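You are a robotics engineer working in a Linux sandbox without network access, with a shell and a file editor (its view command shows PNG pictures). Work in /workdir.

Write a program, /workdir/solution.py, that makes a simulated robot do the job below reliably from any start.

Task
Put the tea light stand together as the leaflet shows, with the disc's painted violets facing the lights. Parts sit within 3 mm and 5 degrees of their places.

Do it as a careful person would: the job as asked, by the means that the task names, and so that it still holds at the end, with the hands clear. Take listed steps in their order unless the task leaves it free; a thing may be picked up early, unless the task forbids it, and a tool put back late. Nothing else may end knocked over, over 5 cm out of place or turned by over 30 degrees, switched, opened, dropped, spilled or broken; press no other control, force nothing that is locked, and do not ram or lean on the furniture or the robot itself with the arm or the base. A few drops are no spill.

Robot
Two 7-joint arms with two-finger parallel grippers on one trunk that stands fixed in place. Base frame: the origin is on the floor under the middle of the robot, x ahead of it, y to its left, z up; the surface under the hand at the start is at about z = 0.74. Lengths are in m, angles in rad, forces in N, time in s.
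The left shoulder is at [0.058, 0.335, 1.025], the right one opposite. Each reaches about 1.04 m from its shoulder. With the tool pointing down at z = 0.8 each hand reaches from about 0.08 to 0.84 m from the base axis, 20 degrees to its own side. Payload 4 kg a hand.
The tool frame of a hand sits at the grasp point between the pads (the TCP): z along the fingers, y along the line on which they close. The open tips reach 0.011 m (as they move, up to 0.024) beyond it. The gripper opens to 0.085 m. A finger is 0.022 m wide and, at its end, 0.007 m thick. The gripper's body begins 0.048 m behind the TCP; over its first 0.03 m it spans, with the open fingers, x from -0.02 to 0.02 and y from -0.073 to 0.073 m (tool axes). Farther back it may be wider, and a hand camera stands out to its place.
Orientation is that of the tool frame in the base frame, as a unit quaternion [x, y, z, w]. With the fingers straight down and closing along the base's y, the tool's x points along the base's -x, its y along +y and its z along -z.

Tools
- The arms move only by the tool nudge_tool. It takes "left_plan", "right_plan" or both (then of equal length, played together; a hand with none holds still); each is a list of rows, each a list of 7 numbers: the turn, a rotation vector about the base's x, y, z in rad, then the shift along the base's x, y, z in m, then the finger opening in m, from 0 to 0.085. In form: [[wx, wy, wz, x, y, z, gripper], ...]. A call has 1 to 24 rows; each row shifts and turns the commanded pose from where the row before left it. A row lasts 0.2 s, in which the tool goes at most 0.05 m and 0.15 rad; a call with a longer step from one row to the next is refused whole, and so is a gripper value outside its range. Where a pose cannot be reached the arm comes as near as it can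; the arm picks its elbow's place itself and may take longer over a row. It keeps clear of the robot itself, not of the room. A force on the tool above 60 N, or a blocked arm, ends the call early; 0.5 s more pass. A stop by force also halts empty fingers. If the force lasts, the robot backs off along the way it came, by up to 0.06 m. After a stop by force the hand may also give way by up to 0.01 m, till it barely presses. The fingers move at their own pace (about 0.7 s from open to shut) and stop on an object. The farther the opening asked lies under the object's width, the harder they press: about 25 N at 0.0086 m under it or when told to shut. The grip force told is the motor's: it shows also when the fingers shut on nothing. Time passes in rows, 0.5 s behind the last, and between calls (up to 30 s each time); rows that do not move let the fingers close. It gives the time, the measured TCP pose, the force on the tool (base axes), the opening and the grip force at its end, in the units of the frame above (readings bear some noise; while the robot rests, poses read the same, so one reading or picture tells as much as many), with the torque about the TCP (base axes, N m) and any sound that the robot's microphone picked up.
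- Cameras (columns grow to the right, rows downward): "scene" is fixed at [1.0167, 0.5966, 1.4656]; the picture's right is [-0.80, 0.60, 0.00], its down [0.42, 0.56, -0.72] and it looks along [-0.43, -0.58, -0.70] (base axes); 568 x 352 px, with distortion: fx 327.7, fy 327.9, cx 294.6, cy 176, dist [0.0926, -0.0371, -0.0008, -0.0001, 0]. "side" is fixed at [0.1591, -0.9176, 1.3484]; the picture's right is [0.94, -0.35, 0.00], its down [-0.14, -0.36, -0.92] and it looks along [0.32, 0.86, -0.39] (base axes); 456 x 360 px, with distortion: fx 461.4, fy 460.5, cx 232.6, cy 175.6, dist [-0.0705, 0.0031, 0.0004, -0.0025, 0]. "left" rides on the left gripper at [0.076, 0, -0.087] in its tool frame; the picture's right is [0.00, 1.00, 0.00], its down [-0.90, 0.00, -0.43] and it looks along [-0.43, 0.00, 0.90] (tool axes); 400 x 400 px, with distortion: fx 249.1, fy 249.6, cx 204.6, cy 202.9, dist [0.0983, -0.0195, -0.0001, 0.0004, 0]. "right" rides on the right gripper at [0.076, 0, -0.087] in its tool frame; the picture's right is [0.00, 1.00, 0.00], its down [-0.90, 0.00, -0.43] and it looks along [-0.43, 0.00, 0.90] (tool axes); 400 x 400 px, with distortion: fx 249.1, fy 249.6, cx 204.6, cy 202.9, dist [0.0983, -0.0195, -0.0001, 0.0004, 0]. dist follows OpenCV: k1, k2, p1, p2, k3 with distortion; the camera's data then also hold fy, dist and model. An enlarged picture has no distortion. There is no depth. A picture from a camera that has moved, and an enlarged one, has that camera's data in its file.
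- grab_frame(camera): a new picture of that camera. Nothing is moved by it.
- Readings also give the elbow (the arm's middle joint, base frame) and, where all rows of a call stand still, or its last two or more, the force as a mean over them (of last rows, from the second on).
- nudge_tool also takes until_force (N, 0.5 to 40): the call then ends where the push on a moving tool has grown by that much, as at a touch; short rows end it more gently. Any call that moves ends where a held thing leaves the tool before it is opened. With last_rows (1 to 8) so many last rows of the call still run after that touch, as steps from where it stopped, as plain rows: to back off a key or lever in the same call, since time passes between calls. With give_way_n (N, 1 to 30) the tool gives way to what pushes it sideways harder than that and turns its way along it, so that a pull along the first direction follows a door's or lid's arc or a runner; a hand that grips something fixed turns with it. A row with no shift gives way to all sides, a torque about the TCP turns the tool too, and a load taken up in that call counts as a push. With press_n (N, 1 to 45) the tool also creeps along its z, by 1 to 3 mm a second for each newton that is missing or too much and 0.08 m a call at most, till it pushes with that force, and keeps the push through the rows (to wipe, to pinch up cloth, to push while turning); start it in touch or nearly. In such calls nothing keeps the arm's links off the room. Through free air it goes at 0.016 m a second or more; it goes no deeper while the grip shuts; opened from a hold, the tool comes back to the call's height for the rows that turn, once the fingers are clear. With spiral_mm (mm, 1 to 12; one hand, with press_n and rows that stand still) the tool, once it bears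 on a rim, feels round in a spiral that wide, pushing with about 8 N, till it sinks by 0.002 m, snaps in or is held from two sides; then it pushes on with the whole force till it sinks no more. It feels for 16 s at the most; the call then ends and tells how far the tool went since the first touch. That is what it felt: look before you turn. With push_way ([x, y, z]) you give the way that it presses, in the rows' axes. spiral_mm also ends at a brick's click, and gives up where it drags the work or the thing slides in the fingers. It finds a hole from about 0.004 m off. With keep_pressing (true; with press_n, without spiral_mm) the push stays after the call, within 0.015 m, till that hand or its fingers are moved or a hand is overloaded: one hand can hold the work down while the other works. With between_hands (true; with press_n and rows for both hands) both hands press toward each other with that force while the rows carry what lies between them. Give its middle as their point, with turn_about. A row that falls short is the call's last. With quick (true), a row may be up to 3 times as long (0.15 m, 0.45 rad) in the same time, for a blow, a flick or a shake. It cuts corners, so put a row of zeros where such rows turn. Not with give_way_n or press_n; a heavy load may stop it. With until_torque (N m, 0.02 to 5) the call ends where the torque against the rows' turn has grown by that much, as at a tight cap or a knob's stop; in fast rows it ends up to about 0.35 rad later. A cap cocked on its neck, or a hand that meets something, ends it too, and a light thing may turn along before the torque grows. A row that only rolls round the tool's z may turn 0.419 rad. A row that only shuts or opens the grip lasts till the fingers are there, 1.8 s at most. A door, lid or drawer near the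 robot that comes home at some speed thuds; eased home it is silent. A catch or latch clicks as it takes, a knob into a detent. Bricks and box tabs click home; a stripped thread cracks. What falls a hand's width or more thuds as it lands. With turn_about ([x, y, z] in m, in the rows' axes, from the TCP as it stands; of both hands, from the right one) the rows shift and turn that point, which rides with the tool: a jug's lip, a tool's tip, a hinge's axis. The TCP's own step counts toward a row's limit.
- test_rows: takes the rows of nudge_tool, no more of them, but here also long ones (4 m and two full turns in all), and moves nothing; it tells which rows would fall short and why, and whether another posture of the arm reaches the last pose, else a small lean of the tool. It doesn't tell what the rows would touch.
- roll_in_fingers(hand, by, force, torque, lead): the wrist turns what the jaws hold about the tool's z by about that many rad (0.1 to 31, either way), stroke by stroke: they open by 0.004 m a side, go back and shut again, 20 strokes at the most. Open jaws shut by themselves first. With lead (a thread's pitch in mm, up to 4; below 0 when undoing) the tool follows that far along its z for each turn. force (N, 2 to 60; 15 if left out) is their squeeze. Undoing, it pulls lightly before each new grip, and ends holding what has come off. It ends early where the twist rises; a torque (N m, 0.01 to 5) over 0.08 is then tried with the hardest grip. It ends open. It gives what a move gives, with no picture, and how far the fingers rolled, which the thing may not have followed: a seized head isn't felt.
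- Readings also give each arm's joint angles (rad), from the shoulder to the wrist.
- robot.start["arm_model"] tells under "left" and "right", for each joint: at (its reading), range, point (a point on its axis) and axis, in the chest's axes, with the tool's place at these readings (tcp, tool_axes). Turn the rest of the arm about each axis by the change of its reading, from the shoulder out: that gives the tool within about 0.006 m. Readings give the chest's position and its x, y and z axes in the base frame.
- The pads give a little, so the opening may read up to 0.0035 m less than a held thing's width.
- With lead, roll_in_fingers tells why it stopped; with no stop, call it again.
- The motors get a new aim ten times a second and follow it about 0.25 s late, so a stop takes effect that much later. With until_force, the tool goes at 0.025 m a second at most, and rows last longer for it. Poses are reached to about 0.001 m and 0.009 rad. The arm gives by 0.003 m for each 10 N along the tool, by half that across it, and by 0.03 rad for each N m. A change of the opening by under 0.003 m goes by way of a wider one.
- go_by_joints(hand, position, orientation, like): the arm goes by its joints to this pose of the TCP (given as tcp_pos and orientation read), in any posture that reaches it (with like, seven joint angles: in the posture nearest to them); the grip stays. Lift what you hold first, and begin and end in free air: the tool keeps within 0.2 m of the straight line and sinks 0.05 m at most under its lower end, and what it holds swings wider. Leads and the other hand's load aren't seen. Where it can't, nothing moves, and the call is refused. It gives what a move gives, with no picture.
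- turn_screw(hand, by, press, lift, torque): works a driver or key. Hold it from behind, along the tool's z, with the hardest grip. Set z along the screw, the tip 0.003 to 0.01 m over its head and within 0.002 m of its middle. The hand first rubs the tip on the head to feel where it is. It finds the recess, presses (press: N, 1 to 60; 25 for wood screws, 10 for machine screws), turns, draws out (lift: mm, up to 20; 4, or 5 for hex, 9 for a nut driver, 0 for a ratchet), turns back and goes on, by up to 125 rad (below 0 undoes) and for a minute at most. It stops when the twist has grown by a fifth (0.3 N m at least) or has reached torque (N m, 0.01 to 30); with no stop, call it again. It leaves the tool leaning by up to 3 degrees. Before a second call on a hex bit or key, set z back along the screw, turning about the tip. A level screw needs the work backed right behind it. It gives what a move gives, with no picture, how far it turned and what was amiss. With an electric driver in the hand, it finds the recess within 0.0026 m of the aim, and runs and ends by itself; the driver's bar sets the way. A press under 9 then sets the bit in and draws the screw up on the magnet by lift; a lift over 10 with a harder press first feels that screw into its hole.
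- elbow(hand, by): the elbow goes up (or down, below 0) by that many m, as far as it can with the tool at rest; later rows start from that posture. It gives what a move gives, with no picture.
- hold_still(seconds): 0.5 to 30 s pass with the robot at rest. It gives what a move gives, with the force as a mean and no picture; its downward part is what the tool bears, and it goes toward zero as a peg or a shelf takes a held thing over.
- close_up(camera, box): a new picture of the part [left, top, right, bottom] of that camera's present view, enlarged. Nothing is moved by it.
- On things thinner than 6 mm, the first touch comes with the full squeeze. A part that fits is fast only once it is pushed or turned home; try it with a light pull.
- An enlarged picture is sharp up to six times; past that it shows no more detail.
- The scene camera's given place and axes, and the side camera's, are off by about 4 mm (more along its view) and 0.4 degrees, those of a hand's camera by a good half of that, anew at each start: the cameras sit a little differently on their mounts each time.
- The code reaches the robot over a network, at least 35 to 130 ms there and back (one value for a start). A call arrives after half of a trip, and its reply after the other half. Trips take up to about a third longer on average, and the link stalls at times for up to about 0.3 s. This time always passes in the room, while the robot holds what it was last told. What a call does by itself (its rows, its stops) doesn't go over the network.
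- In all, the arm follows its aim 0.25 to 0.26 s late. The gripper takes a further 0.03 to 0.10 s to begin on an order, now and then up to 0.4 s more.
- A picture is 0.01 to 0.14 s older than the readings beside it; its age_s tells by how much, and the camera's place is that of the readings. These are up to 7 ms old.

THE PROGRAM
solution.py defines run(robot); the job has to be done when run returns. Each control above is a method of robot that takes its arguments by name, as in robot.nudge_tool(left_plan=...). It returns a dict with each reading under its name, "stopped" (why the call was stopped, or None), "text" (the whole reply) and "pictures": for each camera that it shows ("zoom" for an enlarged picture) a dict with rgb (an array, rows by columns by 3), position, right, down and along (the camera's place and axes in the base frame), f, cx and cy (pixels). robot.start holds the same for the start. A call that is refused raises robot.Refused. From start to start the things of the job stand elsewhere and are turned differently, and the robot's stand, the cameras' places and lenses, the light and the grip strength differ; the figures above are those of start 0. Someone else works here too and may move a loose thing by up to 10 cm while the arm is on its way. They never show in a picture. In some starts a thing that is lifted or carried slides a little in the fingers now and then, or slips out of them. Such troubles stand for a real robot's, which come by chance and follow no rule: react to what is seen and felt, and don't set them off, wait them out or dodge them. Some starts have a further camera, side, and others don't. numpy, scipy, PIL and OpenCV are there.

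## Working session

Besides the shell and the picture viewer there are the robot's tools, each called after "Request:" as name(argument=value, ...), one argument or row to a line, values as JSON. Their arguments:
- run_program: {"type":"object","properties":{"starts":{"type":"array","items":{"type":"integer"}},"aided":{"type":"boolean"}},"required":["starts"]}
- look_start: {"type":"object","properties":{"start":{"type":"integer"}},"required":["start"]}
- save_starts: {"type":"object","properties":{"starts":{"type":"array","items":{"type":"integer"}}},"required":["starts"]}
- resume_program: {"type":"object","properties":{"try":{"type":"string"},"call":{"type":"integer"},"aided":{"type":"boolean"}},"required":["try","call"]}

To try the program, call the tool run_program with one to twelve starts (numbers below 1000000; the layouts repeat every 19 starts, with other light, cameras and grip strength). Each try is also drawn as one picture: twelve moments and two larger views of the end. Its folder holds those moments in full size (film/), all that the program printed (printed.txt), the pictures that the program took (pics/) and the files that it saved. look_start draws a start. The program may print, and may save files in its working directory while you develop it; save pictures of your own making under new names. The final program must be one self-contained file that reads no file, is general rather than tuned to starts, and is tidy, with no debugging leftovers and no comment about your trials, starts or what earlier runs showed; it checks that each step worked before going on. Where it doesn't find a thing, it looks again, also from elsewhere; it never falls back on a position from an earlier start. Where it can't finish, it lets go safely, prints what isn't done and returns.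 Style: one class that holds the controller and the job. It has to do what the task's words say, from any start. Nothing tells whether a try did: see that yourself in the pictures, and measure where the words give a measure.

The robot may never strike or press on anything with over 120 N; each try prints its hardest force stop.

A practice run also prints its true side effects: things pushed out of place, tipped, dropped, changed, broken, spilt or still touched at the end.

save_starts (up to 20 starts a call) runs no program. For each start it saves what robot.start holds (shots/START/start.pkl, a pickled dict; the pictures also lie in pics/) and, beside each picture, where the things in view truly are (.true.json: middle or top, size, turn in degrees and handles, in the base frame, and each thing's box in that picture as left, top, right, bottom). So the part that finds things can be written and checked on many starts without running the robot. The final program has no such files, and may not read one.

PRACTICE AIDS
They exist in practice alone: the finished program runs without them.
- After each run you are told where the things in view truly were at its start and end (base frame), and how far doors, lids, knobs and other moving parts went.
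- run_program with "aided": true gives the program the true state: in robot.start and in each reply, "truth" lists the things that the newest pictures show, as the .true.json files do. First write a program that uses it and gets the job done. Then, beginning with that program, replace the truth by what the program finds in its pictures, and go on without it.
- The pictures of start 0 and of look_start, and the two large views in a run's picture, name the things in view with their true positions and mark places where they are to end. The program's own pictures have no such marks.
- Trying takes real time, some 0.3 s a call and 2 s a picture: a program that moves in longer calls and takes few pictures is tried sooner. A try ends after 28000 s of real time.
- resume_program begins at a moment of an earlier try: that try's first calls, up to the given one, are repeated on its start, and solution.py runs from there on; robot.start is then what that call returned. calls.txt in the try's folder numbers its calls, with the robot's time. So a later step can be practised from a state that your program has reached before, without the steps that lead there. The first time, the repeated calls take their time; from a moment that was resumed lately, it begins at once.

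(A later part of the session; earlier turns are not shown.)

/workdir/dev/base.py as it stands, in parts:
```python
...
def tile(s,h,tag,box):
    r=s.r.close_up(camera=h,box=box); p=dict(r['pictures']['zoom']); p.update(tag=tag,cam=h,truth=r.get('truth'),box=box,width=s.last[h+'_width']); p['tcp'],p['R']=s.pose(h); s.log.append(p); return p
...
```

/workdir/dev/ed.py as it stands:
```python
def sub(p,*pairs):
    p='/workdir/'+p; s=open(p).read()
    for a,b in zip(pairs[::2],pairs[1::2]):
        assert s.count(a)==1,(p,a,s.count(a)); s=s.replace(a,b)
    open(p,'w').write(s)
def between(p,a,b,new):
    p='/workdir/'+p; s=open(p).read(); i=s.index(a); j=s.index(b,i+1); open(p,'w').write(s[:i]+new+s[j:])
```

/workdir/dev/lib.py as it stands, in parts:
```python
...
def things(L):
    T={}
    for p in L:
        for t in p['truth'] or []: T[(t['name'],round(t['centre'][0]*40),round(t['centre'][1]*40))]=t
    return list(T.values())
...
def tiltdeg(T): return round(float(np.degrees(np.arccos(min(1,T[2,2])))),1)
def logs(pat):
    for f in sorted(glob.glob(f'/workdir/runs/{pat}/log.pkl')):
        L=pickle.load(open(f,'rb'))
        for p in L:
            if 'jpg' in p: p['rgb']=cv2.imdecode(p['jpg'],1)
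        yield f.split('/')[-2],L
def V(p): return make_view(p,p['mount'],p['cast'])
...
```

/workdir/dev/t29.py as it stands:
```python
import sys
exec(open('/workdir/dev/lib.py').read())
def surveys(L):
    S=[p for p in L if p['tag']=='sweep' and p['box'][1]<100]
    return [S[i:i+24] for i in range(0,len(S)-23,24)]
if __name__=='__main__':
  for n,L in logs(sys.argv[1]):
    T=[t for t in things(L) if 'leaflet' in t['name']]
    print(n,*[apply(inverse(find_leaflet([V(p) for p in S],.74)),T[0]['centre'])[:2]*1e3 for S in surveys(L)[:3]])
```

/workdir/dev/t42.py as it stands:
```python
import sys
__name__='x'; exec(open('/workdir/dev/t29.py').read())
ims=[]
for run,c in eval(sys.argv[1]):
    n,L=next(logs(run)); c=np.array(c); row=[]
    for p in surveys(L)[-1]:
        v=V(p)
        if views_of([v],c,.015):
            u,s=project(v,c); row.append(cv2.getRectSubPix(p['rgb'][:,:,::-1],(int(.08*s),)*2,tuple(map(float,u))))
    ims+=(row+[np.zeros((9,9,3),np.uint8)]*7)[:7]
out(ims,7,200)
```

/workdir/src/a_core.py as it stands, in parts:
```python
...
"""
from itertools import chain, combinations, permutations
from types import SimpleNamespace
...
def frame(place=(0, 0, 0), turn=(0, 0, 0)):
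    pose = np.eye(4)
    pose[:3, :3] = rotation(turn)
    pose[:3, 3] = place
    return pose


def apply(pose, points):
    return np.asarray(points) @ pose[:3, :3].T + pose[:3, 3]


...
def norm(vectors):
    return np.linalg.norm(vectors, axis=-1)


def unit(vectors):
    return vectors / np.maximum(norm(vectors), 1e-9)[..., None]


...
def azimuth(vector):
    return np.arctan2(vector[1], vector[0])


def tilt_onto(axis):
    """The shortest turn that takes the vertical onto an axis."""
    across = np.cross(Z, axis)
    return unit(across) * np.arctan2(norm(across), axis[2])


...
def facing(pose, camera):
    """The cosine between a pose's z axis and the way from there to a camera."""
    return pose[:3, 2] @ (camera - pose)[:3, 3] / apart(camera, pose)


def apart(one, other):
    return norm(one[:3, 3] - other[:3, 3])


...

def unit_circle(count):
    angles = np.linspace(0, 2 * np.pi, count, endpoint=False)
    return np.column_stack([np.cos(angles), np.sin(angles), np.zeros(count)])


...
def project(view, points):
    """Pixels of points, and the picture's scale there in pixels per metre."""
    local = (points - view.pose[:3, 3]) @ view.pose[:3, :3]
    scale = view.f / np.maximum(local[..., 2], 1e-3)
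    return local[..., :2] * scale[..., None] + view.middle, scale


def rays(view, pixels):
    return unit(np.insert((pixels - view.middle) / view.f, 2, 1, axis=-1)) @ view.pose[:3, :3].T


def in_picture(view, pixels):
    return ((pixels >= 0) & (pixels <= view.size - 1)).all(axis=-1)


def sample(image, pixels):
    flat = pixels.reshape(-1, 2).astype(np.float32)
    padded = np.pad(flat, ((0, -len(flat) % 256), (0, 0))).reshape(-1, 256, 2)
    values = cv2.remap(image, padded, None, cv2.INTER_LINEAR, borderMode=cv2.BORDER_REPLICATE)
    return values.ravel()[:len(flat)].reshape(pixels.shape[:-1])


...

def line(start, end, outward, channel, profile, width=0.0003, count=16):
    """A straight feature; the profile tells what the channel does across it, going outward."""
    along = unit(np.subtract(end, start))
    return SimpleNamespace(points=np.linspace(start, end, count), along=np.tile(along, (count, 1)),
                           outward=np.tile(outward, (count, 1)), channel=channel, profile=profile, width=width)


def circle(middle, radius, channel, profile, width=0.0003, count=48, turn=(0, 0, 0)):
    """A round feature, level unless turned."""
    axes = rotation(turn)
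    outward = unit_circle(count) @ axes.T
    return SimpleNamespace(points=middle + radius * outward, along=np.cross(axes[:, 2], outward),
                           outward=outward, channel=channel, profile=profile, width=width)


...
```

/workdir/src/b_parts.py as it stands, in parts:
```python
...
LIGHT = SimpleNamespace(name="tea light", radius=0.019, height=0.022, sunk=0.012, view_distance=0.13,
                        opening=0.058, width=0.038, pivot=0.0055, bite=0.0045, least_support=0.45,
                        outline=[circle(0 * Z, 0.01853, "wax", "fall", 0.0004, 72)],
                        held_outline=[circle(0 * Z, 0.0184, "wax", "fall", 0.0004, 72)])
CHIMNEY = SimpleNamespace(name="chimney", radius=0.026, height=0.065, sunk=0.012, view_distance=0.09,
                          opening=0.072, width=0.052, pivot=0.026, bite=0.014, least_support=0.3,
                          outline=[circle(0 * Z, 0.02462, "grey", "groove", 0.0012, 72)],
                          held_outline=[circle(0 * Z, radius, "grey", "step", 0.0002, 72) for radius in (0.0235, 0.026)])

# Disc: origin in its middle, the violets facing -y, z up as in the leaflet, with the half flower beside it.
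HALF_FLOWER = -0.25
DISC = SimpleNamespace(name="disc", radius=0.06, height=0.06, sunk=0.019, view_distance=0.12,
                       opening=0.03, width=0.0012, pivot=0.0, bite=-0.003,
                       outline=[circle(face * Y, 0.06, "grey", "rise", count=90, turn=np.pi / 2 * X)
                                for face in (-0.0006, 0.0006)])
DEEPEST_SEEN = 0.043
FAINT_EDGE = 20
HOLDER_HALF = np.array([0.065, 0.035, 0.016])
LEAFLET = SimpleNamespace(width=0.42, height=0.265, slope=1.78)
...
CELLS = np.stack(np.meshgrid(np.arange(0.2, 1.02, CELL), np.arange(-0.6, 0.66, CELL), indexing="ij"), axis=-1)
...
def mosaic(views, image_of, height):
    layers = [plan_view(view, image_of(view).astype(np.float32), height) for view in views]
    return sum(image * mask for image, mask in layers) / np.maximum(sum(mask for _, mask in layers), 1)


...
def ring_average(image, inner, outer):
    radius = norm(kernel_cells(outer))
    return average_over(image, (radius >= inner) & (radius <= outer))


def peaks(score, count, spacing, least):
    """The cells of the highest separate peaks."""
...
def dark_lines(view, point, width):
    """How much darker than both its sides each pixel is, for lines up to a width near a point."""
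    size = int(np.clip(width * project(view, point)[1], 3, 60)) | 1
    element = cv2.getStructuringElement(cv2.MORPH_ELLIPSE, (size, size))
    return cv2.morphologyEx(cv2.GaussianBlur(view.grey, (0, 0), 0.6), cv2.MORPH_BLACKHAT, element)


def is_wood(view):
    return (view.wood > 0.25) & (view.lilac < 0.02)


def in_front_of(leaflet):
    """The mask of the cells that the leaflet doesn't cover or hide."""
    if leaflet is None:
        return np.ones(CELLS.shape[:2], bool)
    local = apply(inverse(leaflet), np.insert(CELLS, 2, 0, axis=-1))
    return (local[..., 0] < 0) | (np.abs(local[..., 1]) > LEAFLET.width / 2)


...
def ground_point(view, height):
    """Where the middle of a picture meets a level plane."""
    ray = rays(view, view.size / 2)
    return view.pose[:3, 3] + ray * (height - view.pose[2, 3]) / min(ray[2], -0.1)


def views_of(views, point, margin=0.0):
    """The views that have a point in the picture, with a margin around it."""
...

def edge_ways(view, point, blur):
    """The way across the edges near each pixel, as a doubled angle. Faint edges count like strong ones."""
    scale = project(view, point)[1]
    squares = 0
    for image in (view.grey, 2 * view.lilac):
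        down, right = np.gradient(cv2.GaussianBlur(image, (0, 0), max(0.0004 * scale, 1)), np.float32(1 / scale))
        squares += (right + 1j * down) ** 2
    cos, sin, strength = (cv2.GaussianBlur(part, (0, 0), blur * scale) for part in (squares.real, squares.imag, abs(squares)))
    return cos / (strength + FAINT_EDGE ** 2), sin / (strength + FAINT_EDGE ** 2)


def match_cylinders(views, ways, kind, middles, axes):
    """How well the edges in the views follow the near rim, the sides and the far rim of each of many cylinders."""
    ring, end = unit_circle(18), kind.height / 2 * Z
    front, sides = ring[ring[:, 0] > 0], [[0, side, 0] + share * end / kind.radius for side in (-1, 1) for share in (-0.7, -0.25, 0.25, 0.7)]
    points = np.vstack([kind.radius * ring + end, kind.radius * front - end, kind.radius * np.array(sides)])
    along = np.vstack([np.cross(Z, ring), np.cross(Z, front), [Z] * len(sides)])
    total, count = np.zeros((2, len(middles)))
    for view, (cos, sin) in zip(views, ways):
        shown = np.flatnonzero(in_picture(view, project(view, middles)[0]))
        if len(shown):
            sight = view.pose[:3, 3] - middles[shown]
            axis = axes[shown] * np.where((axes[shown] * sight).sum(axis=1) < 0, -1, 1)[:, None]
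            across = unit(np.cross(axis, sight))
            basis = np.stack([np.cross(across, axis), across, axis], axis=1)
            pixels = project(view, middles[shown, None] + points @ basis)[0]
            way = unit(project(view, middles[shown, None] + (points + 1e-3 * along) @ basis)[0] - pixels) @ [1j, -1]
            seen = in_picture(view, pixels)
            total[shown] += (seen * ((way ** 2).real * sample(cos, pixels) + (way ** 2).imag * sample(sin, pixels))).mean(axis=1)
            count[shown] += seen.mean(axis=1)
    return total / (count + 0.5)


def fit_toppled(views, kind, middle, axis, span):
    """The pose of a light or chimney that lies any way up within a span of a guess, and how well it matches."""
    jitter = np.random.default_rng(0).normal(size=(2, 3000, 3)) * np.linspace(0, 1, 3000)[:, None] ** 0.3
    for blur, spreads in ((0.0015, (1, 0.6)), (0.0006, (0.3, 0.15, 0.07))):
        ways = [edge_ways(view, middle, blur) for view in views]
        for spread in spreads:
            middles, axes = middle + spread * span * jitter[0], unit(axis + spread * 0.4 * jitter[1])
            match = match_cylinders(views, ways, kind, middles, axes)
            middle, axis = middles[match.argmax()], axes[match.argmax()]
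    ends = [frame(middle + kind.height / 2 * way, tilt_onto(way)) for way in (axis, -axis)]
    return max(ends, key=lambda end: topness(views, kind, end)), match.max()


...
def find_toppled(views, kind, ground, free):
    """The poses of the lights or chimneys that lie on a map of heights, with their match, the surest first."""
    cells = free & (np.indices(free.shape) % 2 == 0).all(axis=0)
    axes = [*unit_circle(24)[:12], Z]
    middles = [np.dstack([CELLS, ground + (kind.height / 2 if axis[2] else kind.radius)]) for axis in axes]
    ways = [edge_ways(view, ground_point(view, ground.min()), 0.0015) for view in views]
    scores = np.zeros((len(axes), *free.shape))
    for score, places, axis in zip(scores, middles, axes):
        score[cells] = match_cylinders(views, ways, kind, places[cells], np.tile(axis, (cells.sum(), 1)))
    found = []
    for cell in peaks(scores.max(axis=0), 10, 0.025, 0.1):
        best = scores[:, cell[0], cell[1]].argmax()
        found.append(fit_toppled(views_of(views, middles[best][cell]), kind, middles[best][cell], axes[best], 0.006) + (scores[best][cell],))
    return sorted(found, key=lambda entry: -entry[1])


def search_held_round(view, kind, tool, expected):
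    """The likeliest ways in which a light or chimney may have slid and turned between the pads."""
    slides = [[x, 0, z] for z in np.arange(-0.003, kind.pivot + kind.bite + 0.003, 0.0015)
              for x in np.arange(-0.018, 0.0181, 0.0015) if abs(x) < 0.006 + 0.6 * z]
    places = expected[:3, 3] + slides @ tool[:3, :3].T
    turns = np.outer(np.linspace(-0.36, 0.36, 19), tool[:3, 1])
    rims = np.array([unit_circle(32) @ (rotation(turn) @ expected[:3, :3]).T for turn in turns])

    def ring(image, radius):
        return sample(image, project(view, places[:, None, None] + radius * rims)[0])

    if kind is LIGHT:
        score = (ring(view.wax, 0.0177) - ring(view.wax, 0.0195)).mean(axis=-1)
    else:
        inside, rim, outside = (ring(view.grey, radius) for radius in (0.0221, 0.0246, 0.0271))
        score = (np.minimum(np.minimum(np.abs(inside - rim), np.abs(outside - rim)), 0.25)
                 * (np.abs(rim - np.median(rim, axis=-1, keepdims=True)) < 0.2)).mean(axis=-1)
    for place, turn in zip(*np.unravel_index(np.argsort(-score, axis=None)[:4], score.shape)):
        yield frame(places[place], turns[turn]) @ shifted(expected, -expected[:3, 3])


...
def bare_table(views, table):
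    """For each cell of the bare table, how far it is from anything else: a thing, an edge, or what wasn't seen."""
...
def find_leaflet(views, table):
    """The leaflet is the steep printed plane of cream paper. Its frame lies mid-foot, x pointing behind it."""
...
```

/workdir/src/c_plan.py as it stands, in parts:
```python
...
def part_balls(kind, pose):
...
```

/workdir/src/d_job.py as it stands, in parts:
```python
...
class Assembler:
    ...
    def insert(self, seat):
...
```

```bash
cd /workdir && cat > /tmp/e.py <<'E'
import sys; sys.path.insert(0,'/workdir/dev')
from ed import *
between('src/b_parts.py','def edge_ways(','def fit_toppled(','''def edge_ways(view, kind, point, blur):
    """The way across the edges near each pixel, as a doubled angle. Faint edges count like strong ones."""
    scale = project(view, point)[1]
    squares = 0
    for image in (view.grey, 2 * view.lilac):
        down, right = np.gradient(cv2.GaussianBlur(image, (0, 0), max(0.0003 * scale, 1)), np.float32(1 / scale))
        squares += (right + 1j * down) ** 2
    if kind is LIGHT:
        weight = cv2.dilate(np.float32(~is_wood(view)), np.ones((7, 7)))
    else:
        weight = cv2.dilate(np.minimum(dark_lines(view, point, 0.005) / 0.15, 1), np.ones((int(0.003 * scale) | 1,) * 2))
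    fine = [cv2.GaussianBlur(part, (0, 0), SHARE * blur * scale) for part in (squares.real, squares.imag, abs(squares))]
    return [weight * part / (fine[2] + FAINT_EDGE ** 2) for part in fine[:2]]


def match_cylinders(views, ways, kind, middles, axes):
    """How well the edges in the views follow the outline of each of many cylinders."""
    points, along = (np.vstack([getattr(feature, key) for feature in kind.any_way_up]) for key in ("points", "along"))
    total, count = np.zeros((2, len(middles)))
    for view, (cos, sin) in zip(views, ways):
        shown = np.flatnonzero(in_picture(view, project(view, middles)[0]))
        if len(shown):
            sight = unit(view.pose[:3, 3] - middles[shown])
            slant = (axes[shown] * sight).sum(axis=1, keepdims=True)
            axis = axes[shown] * np.where(slant < 0, -1, 1)
            across = unit(np.cross(axis, sight))
            basis = np.stack([np.cross(across, axis), across, axis], axis=1)
            pixels = project(view, middles[shown, None] + points @ basis)[0]
            way = (unit(project(view, middles[shown, None] + (points + 1e-3 * along) @ basis)[0] - pixels) @ [1j, -1]) ** 2
            seen = in_picture(view, pixels) * (1 if kind is LIGHT else np.clip(5 * np.abs(slant) - 1, 0, 1))
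            total[shown] += (seen * np.maximum(way.real * sample(cos, pixels) + way.imag * sample(sin, pixels), FLOOR)).mean(axis=1)
            count[shown] += seen.mean(axis=1)
    return total / (count + 0.5)


''')
sub('src/b_parts.py','edge_ways(view, middle, blur)','edge_ways(view, kind, middle, blur)','edge_ways(view, ground_point(view, ground.min()), 0.0015)','edge_ways(view, kind, ground_point(view, ground.min()), 0.0015)',
'''
# Disc: origin''','''
# Their outlines as they show any way up: about the middle, z along the axis and x across it toward the camera.
LIGHT.any_way_up = [circle(0.0107 * Z, 0.0187, count=18), circle(-0.0107 * Z, 0.0187, count=9, arc=np.pi),
                    *(line([0, side, -0.008], [0, side, 0.008], count=4) for side in (-0.019, 0.019))]
CHIMNEY.any_way_up = [circle(0.0325 * Z, 0.0247, count=24)]
SHARE, FLOOR = 1, -1

# Disc: origin''')
sub('src/a_core.py','''def unit_circle(count):
    angles = np.linspace(0, 2 * np.pi, count, endpoint=False)
''','''def unit_circle(count, arc=None):
    angles = np.linspace(0, 2 * np.pi, count, endpoint=False) if arc is None else np.linspace(-.45 * arc, .45 * arc, count)
''','def line(start, end, outward, channel, profile,','def line(start, end, outward=X, channel="grey", profile="step",',
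'def circle(middle, radius, channel, profile, width=0.0003, count=48, turn=(0, 0, 0)):','def circle(middle, radius, channel="grey", profile="step", width=0.0003, count=48, turn=(0, 0, 0), arc=None):','unit_circle(count) @ axes.T','unit_circle(count, arc) @ axes.T')
E
python3 /tmp/e.py; cat > dev/t43.py <<'E'
import sys,time
__name__='x'; exec(open('/workdir/dev/t29.py').read())
exec(sys.argv[1])
for pat in sys.argv[2:]:
  for n,L in logs(pat):
    S=surveys(L)[-1]; views=[V(p) for p in S]; T=things(S)
    free=in_front_of(find_leaflet(views,.74)); room=bare_table(views,.74)
    hull=cv2.fillConvexPoly(np.zeros(room.shape,np.uint8),cv2.convexHull(cv2.findNonZero(np.uint8(room>0))),1)
    free&=(room<.012)&(hull>0)
    for t in T:
        if t['name'] in('tea light','glass chimney') and t['tilt']<45: free&=norm(CELLS-t['centre'][:2])>.025
    for kind,name in ((LIGHT,'tea light'),(CHIMNEY,'glass chimney')):
        if not any(t['tilt']>45 for t in T if t['name']==name): continue
        t0=time.time(); F=find_toppled(views,kind,np.full(free.shape,.742),free); s=f'{n[-3:]} {kind.name[-5:]} {time.time()-t0:.0f}s true{[t["tilt"] for t in T if t["name"]==name]}'
        for pose,m,c in F[:4]:
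            mid=apply(pose,-kind.height/2*Z); t=min(T,key=lambda t:norm(t['centre']-mid)); e=norm(t['centre']-mid)
            s+=f' | {m:.2f}/{c:.2f} '+(f'OK{t["tilt"]}:{tiltdeg(pose):.0f} e{1e3*e:.1f} az{np.degrees(azimuth(pose[:3,2])):.0f}' if e<.02 and t['name']==name else f'{mid[:2]}')
        print(s,flush=True)
E
python3 dev/t43.py 'SHARE,FLOOR=1,-1' '020*' 019_start211 > /tmp/a & python3 dev/t43.py 'SHARE,FLOOR=.6,0' '020*' 019_start211 > /tmp/b; wait; cat /tmp/a; echo; cat /tmp/b
```

```text
220 light 8s true[90, 90] | 0.57/0.50 OK90:94 e0.8 az-165 | 0.54/0.43 OK90:87 e2.9 az163 | 0.35/0.24 [0.81 0.36] | 0.35/0.26 [0.55 0.32]
220 imney 7s true[90, 0] | 0.54/0.22 [ 0.59 -0.15] | 0.46/0.21 [0.54 0.11] | 0.41/0.33 [0.57 0.34] | 0.38/0.19 [ 0.63 -0.15]
221 light 7s true[90, 90] | 0.48/0.41 OK90:165 e10.9 az-153 | 0.46/0.38 OK90:170 e9.1 az92 | 0.40/0.26 [ 0.2  -0.45] | 0.38/0.25 [0.83 0.4 ]
221 imney 6s true[90, 0] | 0.49/0.24 [0.65 0.14] | 0.48/0.46 [0.64 0.16] | 0.47/0.35 [0.68 0.3 ] | 0.42/0.31 [0.7  0.33]
222 light 7s true[180, 90] | 0.52/0.38 OK90:87 e2.1 az-67 | 0.52/0.48 OK180:145 e2.1 az38 | 0.44/0.32 [ 0.19 -0.47] | 0.39/0.27 [ 0.21 -0.44]
222 imney 5s true[0, 90] | 0.56/0.44 OK90:88 e5.0 az111 | 0.46/0.38 [0.63 0.47] | 0.41/0.34 [0.62 0.42] | 0.34/0.26 [0.62 0.45]
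223 light 8s true[0, 90] | 0.52/0.40 OK90:89 e3.1 az-99 | 0.42/0.29 [ 0.19 -0.45] | 0.37/0.29 [1.02 0.39] | 0.37/0.28 [0.91 0.37]
223 imney 7s true[0, 90] | 0.71/0.24 OK90:90 e12.5 az154 | 0.45/0.34 [0.6  0.12] | 0.45/0.29 [0.64 0.4 ] | 0.44/0.34 [0.63 0.36]
211 imney 7s true[0, 90] | 0.62/0.52 OK90:92 e1.7 az-134 | 0.43/0.22 [0.57 0.27] | 0.42/0.20 [0.59 0.23] | 0.42/0.34 [0.42 0.25]

220 light 8s true[90, 90] | 0.61/0.51 OK90:94 e1.5 az-165 | 0.55/0.46 OK90:87 e2.7 az163 | 0.41/0.30 [0.55 0.29] | 0.41/0.27 [0.55 0.33]
220 imney 7s true[90, 0] | 0.47/0.21 [ 0.55 -0.  ] | 0.46/0.23 [0.55 0.03] | 0.42/0.25 [ 0.63 -0.15] | 0.41/0.23 [ 0.59 -0.14]
221 light 8s true[90, 90] | 0.51/0.36 [0.67 0.32] | 0.50/0.44 OK90:163 e14.7 az116 | 0.49/0.41 OK90:174 e10.9 az139 | 0.48/0.31 [0.65 0.27]
221 imney 6s true[90, 0] | 0.50/0.46 [0.64 0.15] | 0.48/0.26 [0.65 0.14] | 0.46/0.38 [0.68 0.3 ] | 0.42/0.32 [0.7  0.33]
222 light 8s true[180, 90] | 0.54/0.42 OK90:88 e1.8 az-66 | 0.53/0.49 OK180:145 e3.1 az41 | 0.45/0.37 [ 0.2  -0.45] | 0.42/0.39 [0.59 0.46]
222 imney 6s true[0, 90] | 0.61/0.23 [0.45 0.25] | 0.56/0.45 OK90:86 e6.0 az112 | 0.50/0.23 [0.46 0.26] | 0.46/0.42 [0.63 0.47]
223 light 8s true[0, 90] | 0.54/0.41 OK90:88 e2.6 az-98 | 0.44/0.38 [ 0.2  -0.44] | 0.44/0.37 [0.6  0.37] | 0.41/0.35 [1.01 0.39]
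223 imney 8s true[0, 90] | 0.72/0.25 OK90:88 e8.6 az154 | 0.54/0.24 [0.6  0.11] | 0.49/0.34 [0.6  0.12] | 0.47/0.37 [0.63 0.36]
211 imney 6s true[0, 90] | 0.61/0.54 OK90:93 e1.6 az-134 | 0.49/0.37 [0.41 0.25] | 0.46/0.21 [0.58 0.26] | 0.44/0.24 [0.57 0.27]
```

```bash
cd /workdir && python3 dev/t42.py "[('020_start220',[0.455,0.19,0.765]),('020_start221',[0.518,0.342,0.766]),('020_start223',[0.431,0.033,0.766])]"
```

```text
(no output)
```

View /workdir/dev/a.png

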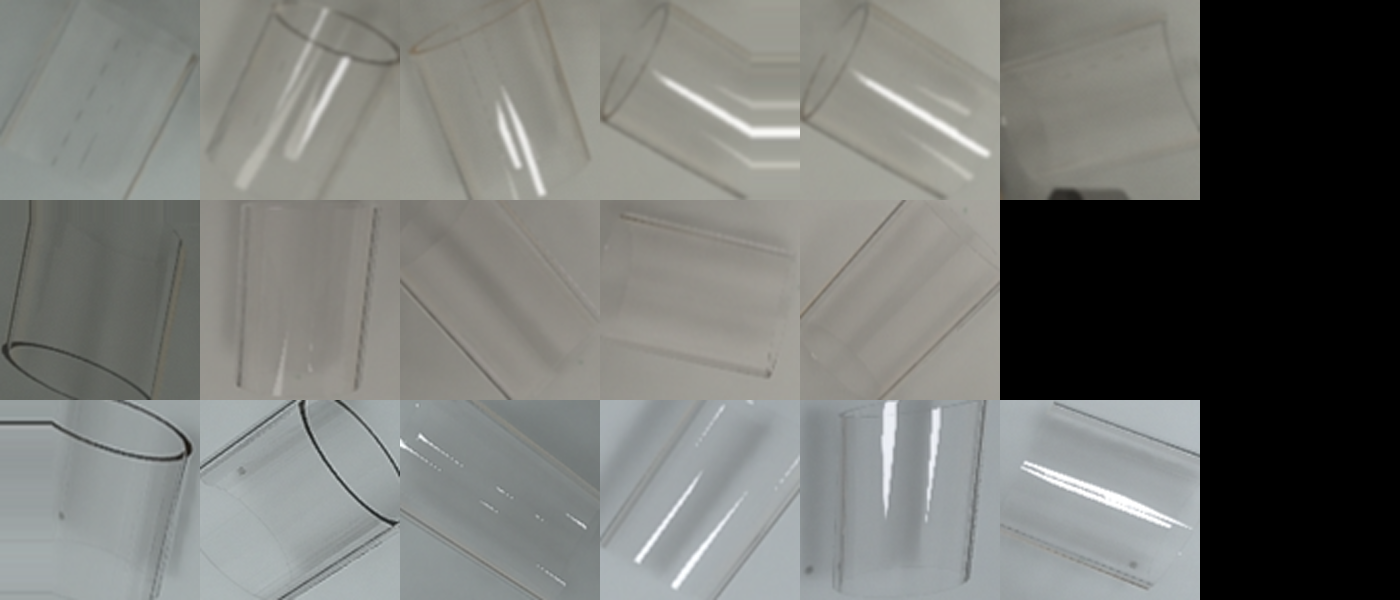

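```bash
cd /workdir && cat > /tmp/e.py <<'E'
import sys; sys.path.insert(0,'/workdir/dev')
from ed import *
between('src/b_parts.py','def edge_ways(','def fit_toppled(','''def edge_ways(view, point, blur):
    """The way across the sharp edges near each pixel, as a doubled angle. Faint edges count like strong ones."""
    scale, squares = project(view, point)[1], 0
    for image in (view.grey, 2 * view.lilac):
        sharp = cv2.GaussianBlur(image, (0, 0), max(0.0003 * scale, 1)) - cv2.GaussianBlur(image, (0, 0), BAND * scale)
        down, right = np.gradient(sharp, np.float32(1 / scale))
        squares += (right + 1j * down) ** 2
    cos, sin, strength = (cv2.GaussianBlur(part, (0, 0), blur * scale) for part in (squares.real, squares.imag, abs(squares)))
    strongest = cv2.dilate(strength, np.ones((int(0.003 * scale) | 1,) * 2))
    weight = (1 - 0.5 * cv2.erode(np.float32(is_wood(view)), np.ones((7, 7)))) / (np.sqrt(strength * strongest) + FAINT_EDGE ** 2)
    return weight * cos, weight * sin


def cylinder_outline(kind):
    """Points, directions and weights of the edges that show from +x and +z. Sides that run on count against it."""
    ring, radius, end = unit_circle(18), kind.radius - (0.0003 if kind is LIGHT else 0.001), kind.height / 2
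    edges = [(radius * way + end * Z, np.cross(Z, way), 1) for way in ring]
    edges += [(radius * way - end * Z, np.cross(Z, way), 1) for way in ring if way[0] > 0 and kind is LIGHT]
    edges += [(side * radius * Y + way * along * Z, Z, 1 if along < end else -50 * end) for side in (-1, 1) for way in (-1, 1)
              for along in (*np.arange(0.0025, end, 0.005), end + 0.007, end + 0.014)]
    points, directions, weights = map(np.array, zip(*edges))
    return points, directions, weights / weights[weights > 0].sum()


def match_cylinders(views, ways, kind, middles, axes):
    """How well the edges in the views follow the outline of each of many cylinders."""
    points, directions, weights = cylinder_outline(kind)
    total, count = np.zeros((2, len(middles)))
    for view, (cos, sin) in zip(views, ways):
        shown = np.flatnonzero(in_picture(view, project(view, middles)[0]))
        if len(shown):
            sight = view.pose[:3, 3] - middles[shown]
            axis = axes[shown] * np.where((axes[shown] * sight).sum(axis=1, keepdims=True) < 0, -1, 1)
            across = unit(np.cross(axis, sight))
            basis = np.stack([np.cross(across, axis), across, axis], axis=1)
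            pixels, onward = (project(view, middles[shown, None] + (points + by * directions) @ basis)[0] for by in (0, 1e-3))
            way, seen = (unit(onward - pixels) @ [1j, -1]) ** 2, in_picture(view, pixels)
            total[shown] += seen * np.maximum(way.real * sample(cos, pixels) + way.imag * sample(sin, pixels), 0) ** POW @ weights
            count[shown] += seen.mean(axis=1)
    return total / (count + 0.5)


''')
between('src/b_parts.py','# Their outlines as they show','# Disc: origin','BAND, POW = 0.0015, 1\n')
sub('src/b_parts.py','edge_ways(view, kind, middle, blur)','edge_ways(view, middle, blur)','edge_ways(view, kind, ground_point(view, ground.min()), 0.0015)','edge_ways(view, ground_point(view, ground.min()), 0.001)',
'((0.0015, (1, 0.6)), (0.0006, (0.3, 0.15, 0.07)))','((0.001, (1, 0.6)), (0.0004, (0.3, 0.15, 0.07)))')
sub('src/a_core.py','''def unit_circle(count, arc=None):
    angles = np.linspace(0, 2 * np.pi, count, endpoint=False) if arc is None else np.linspace(-.45 * arc, .45 * arc, count)
''','''def unit_circle(count):
    angles = np.linspace(0, 2 * np.pi, count, endpoint=False)
''','def line(start, end, outward=X, channel="grey", profile="step",','def line(start, end, outward, channel, profile,',
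'def circle(middle, radius, channel="grey", profile="step", width=0.0003, count=48, turn=(0, 0, 0), arc=None):','def circle(middle, radius, channel, profile, width=0.0003, count=48, turn=(0, 0, 0)):','unit_circle(count, arc) @ axes.T','unit_circle(count) @ axes.T')
sub('dev/t43.py','F[:4]','F[:3]')
E
python3 /tmp/e.py
python3 dev/t43.py 'FAINT_EDGE=12' '020*' 019_start211 > /tmp/a & python3 dev/t43.py 'FAINT_EDGE=7;POW=2' '020*' 019_start211 > /tmp/b; wait; cat /tmp/a; echo; cat /tmp/b
```

```text
220 light 12s true[90, 90] | 0.39/0.23 OK90:91 e1.7 az161 | 0.39/0.35 OK90:92 e0.8 az-165 | 0.31/0.25 [0.55 0.32]
220 imney 9s true[90, 0] | 0.33/0.24 [ 0.66 -0.53] | 0.31/0.20 [ 0.76 -0.53] | 0.29/0.21 [ 0.64 -0.52]
221 light 11s true[90, 90] | 0.39/0.26 [0.67 0.33] | 0.37/0.26 OK90:89 e1.9 az81 | 0.36/0.26 [0.65 0.3 ]
221 imney 10s true[90, 0] | 0.32/0.29 [ 0.23 -0.22] | 0.31/0.24 [ 0.23 -0.28] | 0.31/0.26 [ 0.66 -0.53]
222 light 10s true[180, 90] | 0.37/0.30 OK90:89 e1.4 az-67 | 0.35/0.30 [ 0.2  -0.44] | 0.31/0.27 [0.6  0.43]
222 imney 10s true[0, 90] | 0.46/0.35 OK90:90 e1.9 az110 | 0.34/0.19 [ 0.2  -0.19] | 0.31/0.24 [ 0.21 -0.42]
223 light 10s true[0, 90] | 0.39/0.23 [0.24 0.24] | 0.38/0.32 OK90:90 e2.2 az-99 | 0.34/0.29 [ 0.2  -0.44]
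223 imney 11s true[0, 90] | 0.33/0.30 [ 0.22 -0.21] | 0.29/0.22 [ 0.2  -0.42] | 0.29/0.27 [ 0.22 -0.27]
211 imney 13s true[0, 90] | 0.39/0.20 [0.44 0.23] | 0.33/0.26 OK90:90 e1.4 az-133 | 0.27/0.19 [0.58 0.37]

220 light 11s true[90, 90] | 0.32/0.17 OK90:91 e1.6 az162 | 0.30/0.29 OK90:92 e0.8 az-166 | 0.24/0.19 [0.54 0.33]
220 imney 9s true[90, 0] | 0.30/0.18 [ 0.76 -0.53] | 0.27/0.22 [ 0.66 -0.53] | 0.26/0.23 [ 0.74 -0.53]
221 light 10s true[90, 90] | 0.30/0.18 [0.67 0.32] | 0.28/0.24 [ 0.2  -0.44] | 0.27/0.19 OK90:89 e2.0 az82
221 imney 10s true[90, 0] | 0.29/0.18 [ 0.22 -0.29] | 0.27/0.25 [ 0.24 -0.22] | 0.26/0.20 [ 0.66 -0.52]
222 light 9s true[180, 90] | 0.29/0.24 [ 0.2  -0.44] | 0.28/0.22 OK90:90 e1.8 az-67 | 0.23/0.20 [0.6  0.41]
222 imney 10s true[0, 90] | 0.37/0.28 OK90:90 e1.9 az111 | 0.34/0.17 [ 0.2  -0.19] | 0.31/0.16 OK90:85 e7.5 az110
223 light 9s true[0, 90] | 0.33/0.17 [0.24 0.25] | 0.29/0.24 OK90:90 e2.2 az-99 | 0.28/0.24 [ 0.2  -0.44]
223 imney 11s true[0, 90] | 0.31/0.15 OK90:89 e4.5 az153 | 0.29/0.26 [ 0.22 -0.21] | 0.28/0.22 [ 0.22 -0.27]
211 imney 13s true[0, 90] | 0.30/0.14 [0.43 0.24] | 0.27/0.23 OK90:90 e0.9 az-133 | 0.23/0.13 [0.58 0.38]
```

```bash
cd /workdir && cat > /tmp/e.py <<'E'
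import sys; sys.path.insert(0,'/workdir/dev')
from ed import *
between('src/b_parts.py','def edge_ways(','def search_held_round(','')
sub('src/b_parts.py','BAND, POW = 0.0015, 1\n','','FAINT_EDGE = 20\n','')
E
python3 /tmp/e.py
cat > src/b_toppled.py <<'E'


# ---------------------------------------------------------------- parts that have fallen over

TOPPLED = 0.75
FAINT_EDGE = 10


def thickened(image, by):
    return cv2.dilate(image, cv2.getStructuringElement(cv2.MORPH_ELLIPSE, (2 * round(by) + 1,) * 2))


def sketch_of(view, known, table):
    """A view's sharp edges as squared complex slopes, without those of known things, given as clouds of points."""
    scale, edges, covered = project(view, ground_point(view, table))[1], 0, np.zeros(view.grey.shape, np.uint8)
    for image in (view.grey, 2 * view.lilac):
        sharp = cv2.GaussianBlur(image, (0, 0), 1) - cv2.GaussianBlur(image, (0, 0), 0.0015 * scale + 1)
        down, right = np.gradient(sharp, np.float32(1 / scale))
        edges += (right + 1j * down) ** 2
    for points in known:
        cv2.fillConvexPoly(covered, cv2.convexHull(np.int32(project(view, points)[0])), 1)
    return SimpleNamespace(view=view, scale=scale, edges=edges * (thickened(covered, 0.01 * scale) == 0))


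def new_edges(sketch, earlier, table, blur):
    """The way across the edges that an earlier sketch lacks, as a doubled angle. Faint edges count like strong ones."""
    camera = sketch.view.pose[:3, 3]
    ways = rays(sketch.view, np.moveaxis(np.indices(sketch.edges.shape)[::-1], 0, -1))
    pixels = project(earlier.view, camera + ways * (table + 0.015 - camera[2]) / np.minimum(ways[..., 2:], -0.1))[0]
    old = cv2.GaussianBlur(abs(earlier.edges), (0, 0), blur * earlier.scale)
    old = sample(thickened(old, 0.004 * earlier.scale), pixels) + FAINT_EDGE ** 2 * ~in_picture(earlier.view, pixels)
    cos, sin, strength = (cv2.GaussianBlur(part, (0, 0), blur * sketch.scale)
                          for part in (sketch.edges.real, sketch.edges.imag, abs(sketch.edges)))
    weight = (strength > 2 * old) / (np.sqrt(strength * thickened(strength, 0.0015 * sketch.scale)) + FAINT_EDGE ** 2)
    return SimpleNamespace(**vars(sketch.view), cos=weight * cos, sin=weight * sin)


def cylinder_outline(kind):
    """Points, directions and weights of the edges that show from +x and +z. Sides that run on count against it."""
    ring, radius, end = unit_circle(18), kind.radius - (0.0003 if kind is LIGHT else 0.001), kind.height / 2
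    edges = [(radius * way + end * Z, np.cross(Z, way), 1) for way in ring]
    edges += [(radius * way - end * Z, np.cross(Z, way), 1) for way in ring if way[0] > 0 and kind is LIGHT]
    edges += [(side * radius * Y + way * along * Z, Z, 1 if along < end else -1) for side in (-1, 1) for way in (-1, 1)
              for along in (*np.arange(0.0025, end, 0.005), end + 0.005, end + 0.01)]
    points, directions, weights = map(np.array, zip(*edges))
    return points, directions, weights / weights[weights > 0].sum()


def best_cylinder(views, kind, middles, axes):
    """Of many cylinders the one whose outline the new edges follow best, and how well they do."""
    points, directions, weights = cylinder_outline(kind)
    total, count = 0, 0.5
    for view in views:
        sight = view.pose[:3, 3] - middles
        near_ends = axes * np.where((axes * sight).sum(axis=1, keepdims=True) < 0, -1, 1)
        across = unit(np.cross(near_ends, sight))
        bases = np.stack([np.cross(across, near_ends), across, near_ends], axis=1)
        pixels, onward = (project(view, middles[:, None] + (points + by * directions) @ bases)[0] for by in (0, 1e-3))
        way, seen = (unit(onward - pixels) @ [1j, -1]) ** 2, in_picture(view, pixels)
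        total += seen * np.maximum(way.real * sample(view.cos, pixels) + way.imag * sample(view.sin, pixels), 0) @ weights
        count += seen.mean(axis=1)
    best = np.argmax(total / count)
    return middles[best], axes[best], total[best] / count[best]


def topness(views, kind, end):
    """How much speaks for an end being the top: a light's wax, or that a chimney's end faces up or the robot."""
    if kind is CHIMNEY:
        return end[2, 2] - 0.3 * end[0, 2]
    spots = apply(end, 0.012 * unit_circle(12))
    return sum(max(facing(end, view.pose) - 0.1, 0)
               * min(np.median(sample(view.lilac, project(view, spots)[0])) - 0.025, 0.025) for view in views)


def find_toppled(sketches, earlier, kinds, table, free):
    """The lights and chimneys that lie any way up where earlier sketches show nothing: (match, kind, pose) for each."""
    coarse, fine = ([new_edges(*pair, table, blur) for pair in zip(sketches, earlier)] for blur in (0.001, 0.0004))
    clutter = ring_average(mosaic(coarse, lambda view: np.hypot(view.cos, view.sin), table + 0.025), 0, 0.035)
    ways = np.array([*unit_circle(24)[:12], Z])
    jitter = np.random.default_rng(0).normal(size=(2, 2000, 3)) * np.linspace(0, 1, 2000)[:, None] ** 0.3
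    for cell, kind in product(peaks(clutter * free, 8, 0.04, 0.01), kinds):
        spot, steps = np.append(CELLS[cell], table + kind.radius), np.arange(-0.028, 0.03, 0.004)
        if views_of(coarse, spot):
            middles = spot + list(product(steps, steps, (-0.008, 0, 0.009, 0.02, 0.03)))
            middle, axis, match = best_cylinder(views_of(coarse, spot), kind, np.repeat(middles, len(ways), axis=0),
                                                np.tile(ways, (len(middles), 1)))
            for views, spread in ((coarse, 1), (coarse, 0.5), (fine, 0.3), (fine, 0.1)):
                middle, axis, match = best_cylinder(views_of(views, spot), kind, middle + 0.005 * spread * jitter[0],
                                                    unit(axis + 0.35 * spread * jitter[1]))
            ends = [frame(middle + kind.height / 2 * way, tilt_onto(way)) for way in (axis, -axis)]
            yield match, kind, max(ends, key=lambda end: topness(views_of(fine, spot), kind, end)), clutter[cell]
E
sed -i 's/from itertools import chain, combinations, permutations/from itertools import chain, combinations, islice, permutations, product/' src/a_core.py
cat > dev/t43.py <<'E'
import sys,time
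__name__='x'; exec(open('/workdir/dev/t29.py').read())
exec(sys.argv[1])
KIND={'tea light':LIGHT,'glass chimney':CHIMNEY}
def known(S):
    K=[]
    for t in things(S):
        if t['name'] in KIND and t['tilt']<45: k=KIND[t['name']]; K.append(part_balls(k,frame(t['centre']+k.height/2*Z))[:,:3])
        if t['name']=='finished violet disc': K.append(part_balls(DISC,frame(t['centre'],np.radians(t['yaw'])*Z))[:,:3])
    return K
for pat in sys.argv[2:]:
  for n,L in logs(pat):
    SS=surveys(L); S=SS[-1]; views=[V(p) for p in S]; T=things(S)
    free=in_front_of(find_leaflet(views,.74)); t0=time.time()
    A,B=([sketch_of(V(p),known(s),.74) for p in s] for s in (S,SS[0]))
    F=sorted(find_toppled(A,B,[LIGHT,CHIMNEY],.74,free),key=lambda e:-e[0])
    print(f'{n[-3:]} {time.time()-t0:.0f}s true{[(t["name"][0],t["tilt"]) for t in T if t["name"] in KIND and t["tilt"]>45]}')
    for kind in (LIGHT,CHIMNEY):
        s='   '+kind.name[0]
        for m,_,pose,c in [f for f in F if f[1] is kind][:4]:
            mid=apply(pose,-kind.height/2*Z); t=min(T,key=lambda t:norm(t['centre']-mid)); e=norm(t['centre']-mid)
            s+=f' | {m:.2f}/{c:.2f} '+(f'OK{t["tilt"]}:{tiltdeg(pose):.0f} e{1e3*e:.1f} az{np.degrees(azimuth(pose[:3,2])):.0f}' if e<.02 and KIND.get(t['name']) is kind else f'{t["name"][-5:]}' if e<.06 else f'{mid[:2]}')
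        print(s,flush=True)
E
python3 dev/t43.py '' '020*22[012]' > /tmp/a & python3 dev/t43.py '' '020*223' 019_start211 017_start203 > /tmp/b; wait; cat /tmp/a /tmp/b
```

```text
220 20s true[('t', 90), ('g', 90), ('t', 90)]
   t | 0.49/0.19 OK90:91 e1.6 az161 | 0.47/0.11 OK90:91 e1.0 az-165 | 0.42/0.26 OK90:95 e5.0 az-166 | 0.29/0.11 light
   c | 0.41/0.12 OK90:90 e2.9 az-158 | 0.40/0.25 OK90:90 e2.8 az-157 | 0.37/0.13 OK90:90 e2.9 az-158 | 0.37/0.10 OK90:88 e3.4 az-157
221 19s true[('t', 90), ('g', 90), ('t', 90)]
   t | 0.42/0.09 OK90:88 e1.7 az81 | 0.41/0.12 OK90:89 e1.9 az-70 | 0.41/0.21 OK90:88 e1.4 az82 | 0.40/0.10 OK90:89 e2.0 az-69
   c | 0.39/0.15 OK90:91 e3.6 az-143 | 0.39/0.08 OK90:91 e3.6 az-143 | 0.35/0.08 OK90:92 e2.3 az-143 | 0.14/0.21 light
222 11s true[('t', 180), ('t', 90), ('g', 90)]
   t | 0.46/0.27 OK180:178 e1.0 az-116 | 0.41/0.24 OK90:89 e1.9 az-67 | 0.41/0.14 OK90:89 e1.9 az-67 | 0.33/0.14 imney
   c | 0.49/0.17 OK90:91 e6.8 az111 | 0.47/0.33 OK90:89 e2.5 az111 | 0.46/0.24 OK90:89 e1.0 az111 | 0.36/0.14 OK90:85 e18.0 az112
223 23s true[('t', 90), ('g', 90)]
   t | 0.43/0.19 OK90:89 e2.3 az-99 | 0.20/0.13 imney | 0.20/0.11 imney | 0.20/0.24 imney
   c | 0.40/0.13 OK90:89 e4.6 az153 | 0.40/0.11 OK90:89 e4.5 az153 | 0.40/0.24 OK90:89 e4.7 az153 | 0.36/0.11 OK90:90 e4.8 az153
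211 13s true[('g', 90)]
   t | 0.35/0.16 h box | 0.33/0.18 [0.89 0.39] | 0.31/0.17 [0.84 0.4 ] | 0.31/0.22 older
   c | 0.36/0.24 OK90:87 e0.9 az-132 | 0.30/0.22 older | 0.30/0.19 older | 0.25/0.16 h box
203 11s true[('t', 90)]
   t | 0.35/0.15 older | 0.33/0.11 older | 0.33/0.11 older | 0.29/0.20 older
   c | 0.30/0.10 [ 1.   -0.55] | 0.26/0.15 older | 0.21/0.20 older | 0.21/0.12 [0.17 0.55]
```

```bash
cd /workdir && cat > /tmp/e.py <<'E'
import sys; sys.path.insert(0,'/workdir/dev')
from ed import *
sub('src/b_toppled.py','''    return SimpleNamespace(view=view, scale=scale, edges=edges * (thickened(covered, 0.01 * scale) == 0))
''','''    clear = np.float32(thickened(covered, 0.01 * scale) == 0)
    return SimpleNamespace(view=view, scale=scale, clear=clear, edges=edges * clear)
''',
'''    old = cv2.GaussianBlur(abs(earlier.edges), (0, 0), blur * earlier.scale)
    old = sample(thickened(old, 0.004 * earlier.scale), pixels) + FAINT_EDGE ** 2 * ~in_picture(earlier.view, pixels)
''','''    parallax = 0.004 + 0.05 * apart(sketch.view.pose, earlier.view.pose)
    old = sample(thickened(cv2.GaussianBlur(abs(earlier.edges), (0, 0), blur * earlier.scale), parallax * earlier.scale), pixels)
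    clear = sketch.clear * in_picture(earlier.view, pixels)
''','weight = (strength > 2 * old) /','weight = clear * (strength > 2 * old) /','cos=weight * cos,','clear=clear, cos=weight * cos,',
'count += seen.mean(axis=1)','count += (seen * sample(view.clear, pixels)).mean(axis=1)','total, count = 0, 0.5','total, count = 0, 0.7')
sub('dev/t43.py','''    A,B=([sketch_of(V(p),known(s),.74) for p in s] for s in (S,SS[0]))''','''    d=[t for t in things(SS[0]) if t['name']=='finished violet disc'][0]; H=frame(d['centre'],np.radians(d['yaw'])*Z)
    room=bare_table(views,.74); free&=cv2.fillConvexPoly(np.zeros(room.shape,np.uint8),cv2.convexHull(cv2.findNonZero(np.uint8(room>0.03))),1)>0
    A,B=([sketch_of(V(p),known(s)+[part_balls(DISC,H)[:,:3]],.74) for p in s] for s in (S,SS[0]))''','S=SS[-1]','S=SS[K]','exec(sys.argv[1])','K=-1; exec(sys.argv[1])','    SS=surveys(L); ','    SS=surveys(L)\n    if len(SS)<2: continue\n    ')
E
python3 /tmp/e.py
python3 dev/t43.py 'K=1' '019*' > /tmp/a & (python3 dev/t43.py '' '020*222' 019_start211 017_start203; python3 dev/t43.py 'K=2' 019_start211;python3 dev/t43.py 'K=3' 019_start211) > /tmp/b; wait; cat /tmp/a /tmp/b
```

```text
208 13s true[]
   t | 0.27/0.05 [ 0.21 -0.49] | 0.27/0.10 [0.18 0.51] | 0.27/0.08 [ 0.17 -0.49] | 0.20/0.08 [ 0.34 -0.49]
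   c | 0.17/0.12 [0.18 0.52] | 0.16/0.10 [0.21 0.47] | 0.16/0.08 [ 0.2 -0.5] | 0.16/0.05 [ 0.21 -0.5 ]
209 11s true[]
   t | 0.31/0.08 imney | 0.27/0.08 [ 0.21 -0.47] | 0.21/0.11 [ 0.27 -0.16] | 0.21/0.08 [ 0.34 -0.47]
   c | 0.25/0.08 light | 0.22/0.08 [ 0.48 -0.54] | 0.21/0.11 [ 0.28 -0.13] | 0.18/0.11 [ 0.31 -0.19]
210 13s true[]
   t | 0.29/0.09 [ 0.18 -0.5 ] | 0.20/0.07 [ 0.98 -0.16] | 0.18/0.05 [0.93 0.34] | 0.17/0.05 [ 0.95 -0.15]
   c | 0.21/0.09 [ 0.17 -0.51] | 0.17/0.06 [ 0.29 -0.57] | 0.17/0.05 [ 0.21 -0.52] | 0.15/0.07 [ 1.   -0.12]
211 10s true[]
   t | 0.28/0.20 [0.19 0.52] | 0.28/0.12 [0.19 0.52] | 0.24/0.06 [0.17 0.57] | 0.18/0.05 [0.92 0.37]
   c | 0.18/0.08 [0.21 0.48] | 0.18/0.20 [0.21 0.48] | 0.18/0.12 [0.19 0.53] | 0.18/0.06 [0.17 0.58]
214 10s true[]
   t | 0.34/0.07 OK0:4 e2.3 az-173 | 0.32/0.06 [0.96 0.45] | 0.32/0.06 [0.97 0.46] | 0.26/0.09 [ 0.18 -0.5 ]
   c | 0.19/0.09 [ 0.17 -0.5 ] | 0.17/0.07 [ 0.38 -0.5 ] | 0.16/0.07 light | 0.15/0.06 [0.95 0.44]
215 10s true[]
   t | 0.32/0.09 [ 0.18 -0.52] | 0.19/0.10 [0.24 0.48] | 0.19/0.07 [0.24 0.48] | 0.19/0.08 [0.27 0.14]
   c | 0.21/0.09 [ 0.17 -0.53] | 0.20/0.09 [ 0.21 -0.53] | 0.20/0.07 [ 0.3  -0.13] | 0.18/0.08 [0.28 0.15]
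216 10s true[]
   t | 0.30/0.07 OK0:28 e8.8 az67 | 0.28/0.08 [ 0.17 -0.51] | 0.27/0.07 [0.19 0.49] | 0.12/0.06 [ 0.88 -0.09]
   c | 0.20/0.08 [ 0.2  -0.52] | 0.18/0.07 [0.2  0.45] | 0.15/0.04 [ 0.32 -0.55] | 0.14/0.05 [ 0.27 -0.57]
217 9s true[]
   t | 0.37/0.07 OK0:2 e4.1 az113 | 0.27/0.08 [ 0.17 -0.51] | 0.20/0.10 [ 0.94 -0.31] | 0.20/0.07 [ 0.94 -0.31]
   c | 0.24/0.10 [ 0.19 -0.15] | 0.19/0.08 [ 0.2  -0.52] | 0.18/0.07 light | 0.17/0.10 [ 0.93 -0.27]
218 11s true[]
   t | 0.24/0.03 [0.21 0.47] | 0.13/0.04 [ 0.66 -0.  ] | 0.13/0.03 [0.63 0.1 ] | 0.12/0.06 [ 0.92 -0.32]
   c | 0.20/0.04 [0.64 0.01] | 0.19/0.05 [ 0.28 -0.56] | 0.19/0.07 [ 0.17 -0.54] | 0.15/0.03  disc
222 14s true[('t', 180), ('t', 90), ('g', 90)]
   t | 0.43/0.27 OK180:178 e1.0 az-116 | 0.39/0.24 OK90:89 e1.7 az-67 | 0.39/0.14 OK90:89 e1.7 az-67 | 0.31/0.14 imney
   c | 0.45/0.17 OK90:91 e6.8 az111 | 0.44/0.33 OK90:89 e2.5 az111 | 0.43/0.24 OK90:89 e1.0 az111 | 0.33/0.14 OK90:88 e18.8 az112
211 13s true[('g', 90)]
   t | 0.28/0.12 [0.83 0.39] | 0.28/0.11 [0.89 0.41] | 0.27/0.16 [0.9  0.42] | 0.27/0.10 [0.91 0.42]
   c | 0.37/0.13 OK90:87 e1.5 az-132 | 0.33/0.12 OK90:90 e1.3 az-133 | 0.32/0.22 OK90:86 e1.6 az-132 | 0.17/0.16 [0.89 0.37]
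203 14s true[('t', 90)]
   t | 0.25/0.05 [ 0.2  -0.48] | 0.21/0.16 OK90:90 e2.8 az-22 | 0.21/0.07 OK90:90 e3.7 az-22 | 0.20/0.05 OK90:88 e3.0 az-23
   c | 0.13/0.05 [ 0.21 -0.45] | 0.11/0.06 [ 0.36 -0.52] | 0.10/0.16 light | 0.10/0.05 [ 0.3  -0.52]
211 16s true[('g', 90)]
   t | 0.28/0.15 [0.87 0.4 ] | 0.27/0.17 [0.9  0.42] | 0.27/0.12 [0.9  0.42] | 0.21/0.10 imney
   c | 0.33/0.12 OK90:91 e2.3 az-131 | 0.31/0.22 OK90:90 e2.7 az-133 | 0.30/0.13 OK90:89 e1.4 az-132 | 0.23/0.10 OK90:71 e8.3 az-130
211 16s true[('g', 90)]
   t | 0.18/0.11 imney | 0.18/0.09 [0.92 0.37] | 0.18/0.13 imney | 0.16/0.10 imney
   c | 0.32/0.18 OK90:89 e3.8 az-133 | 0.32/0.10 OK90:89 e3.5 az-133 | 0.32/0.13 OK90:92 e5.2 az-134 | 0.31/0.11 OK90:92 e3.3 az-133
```

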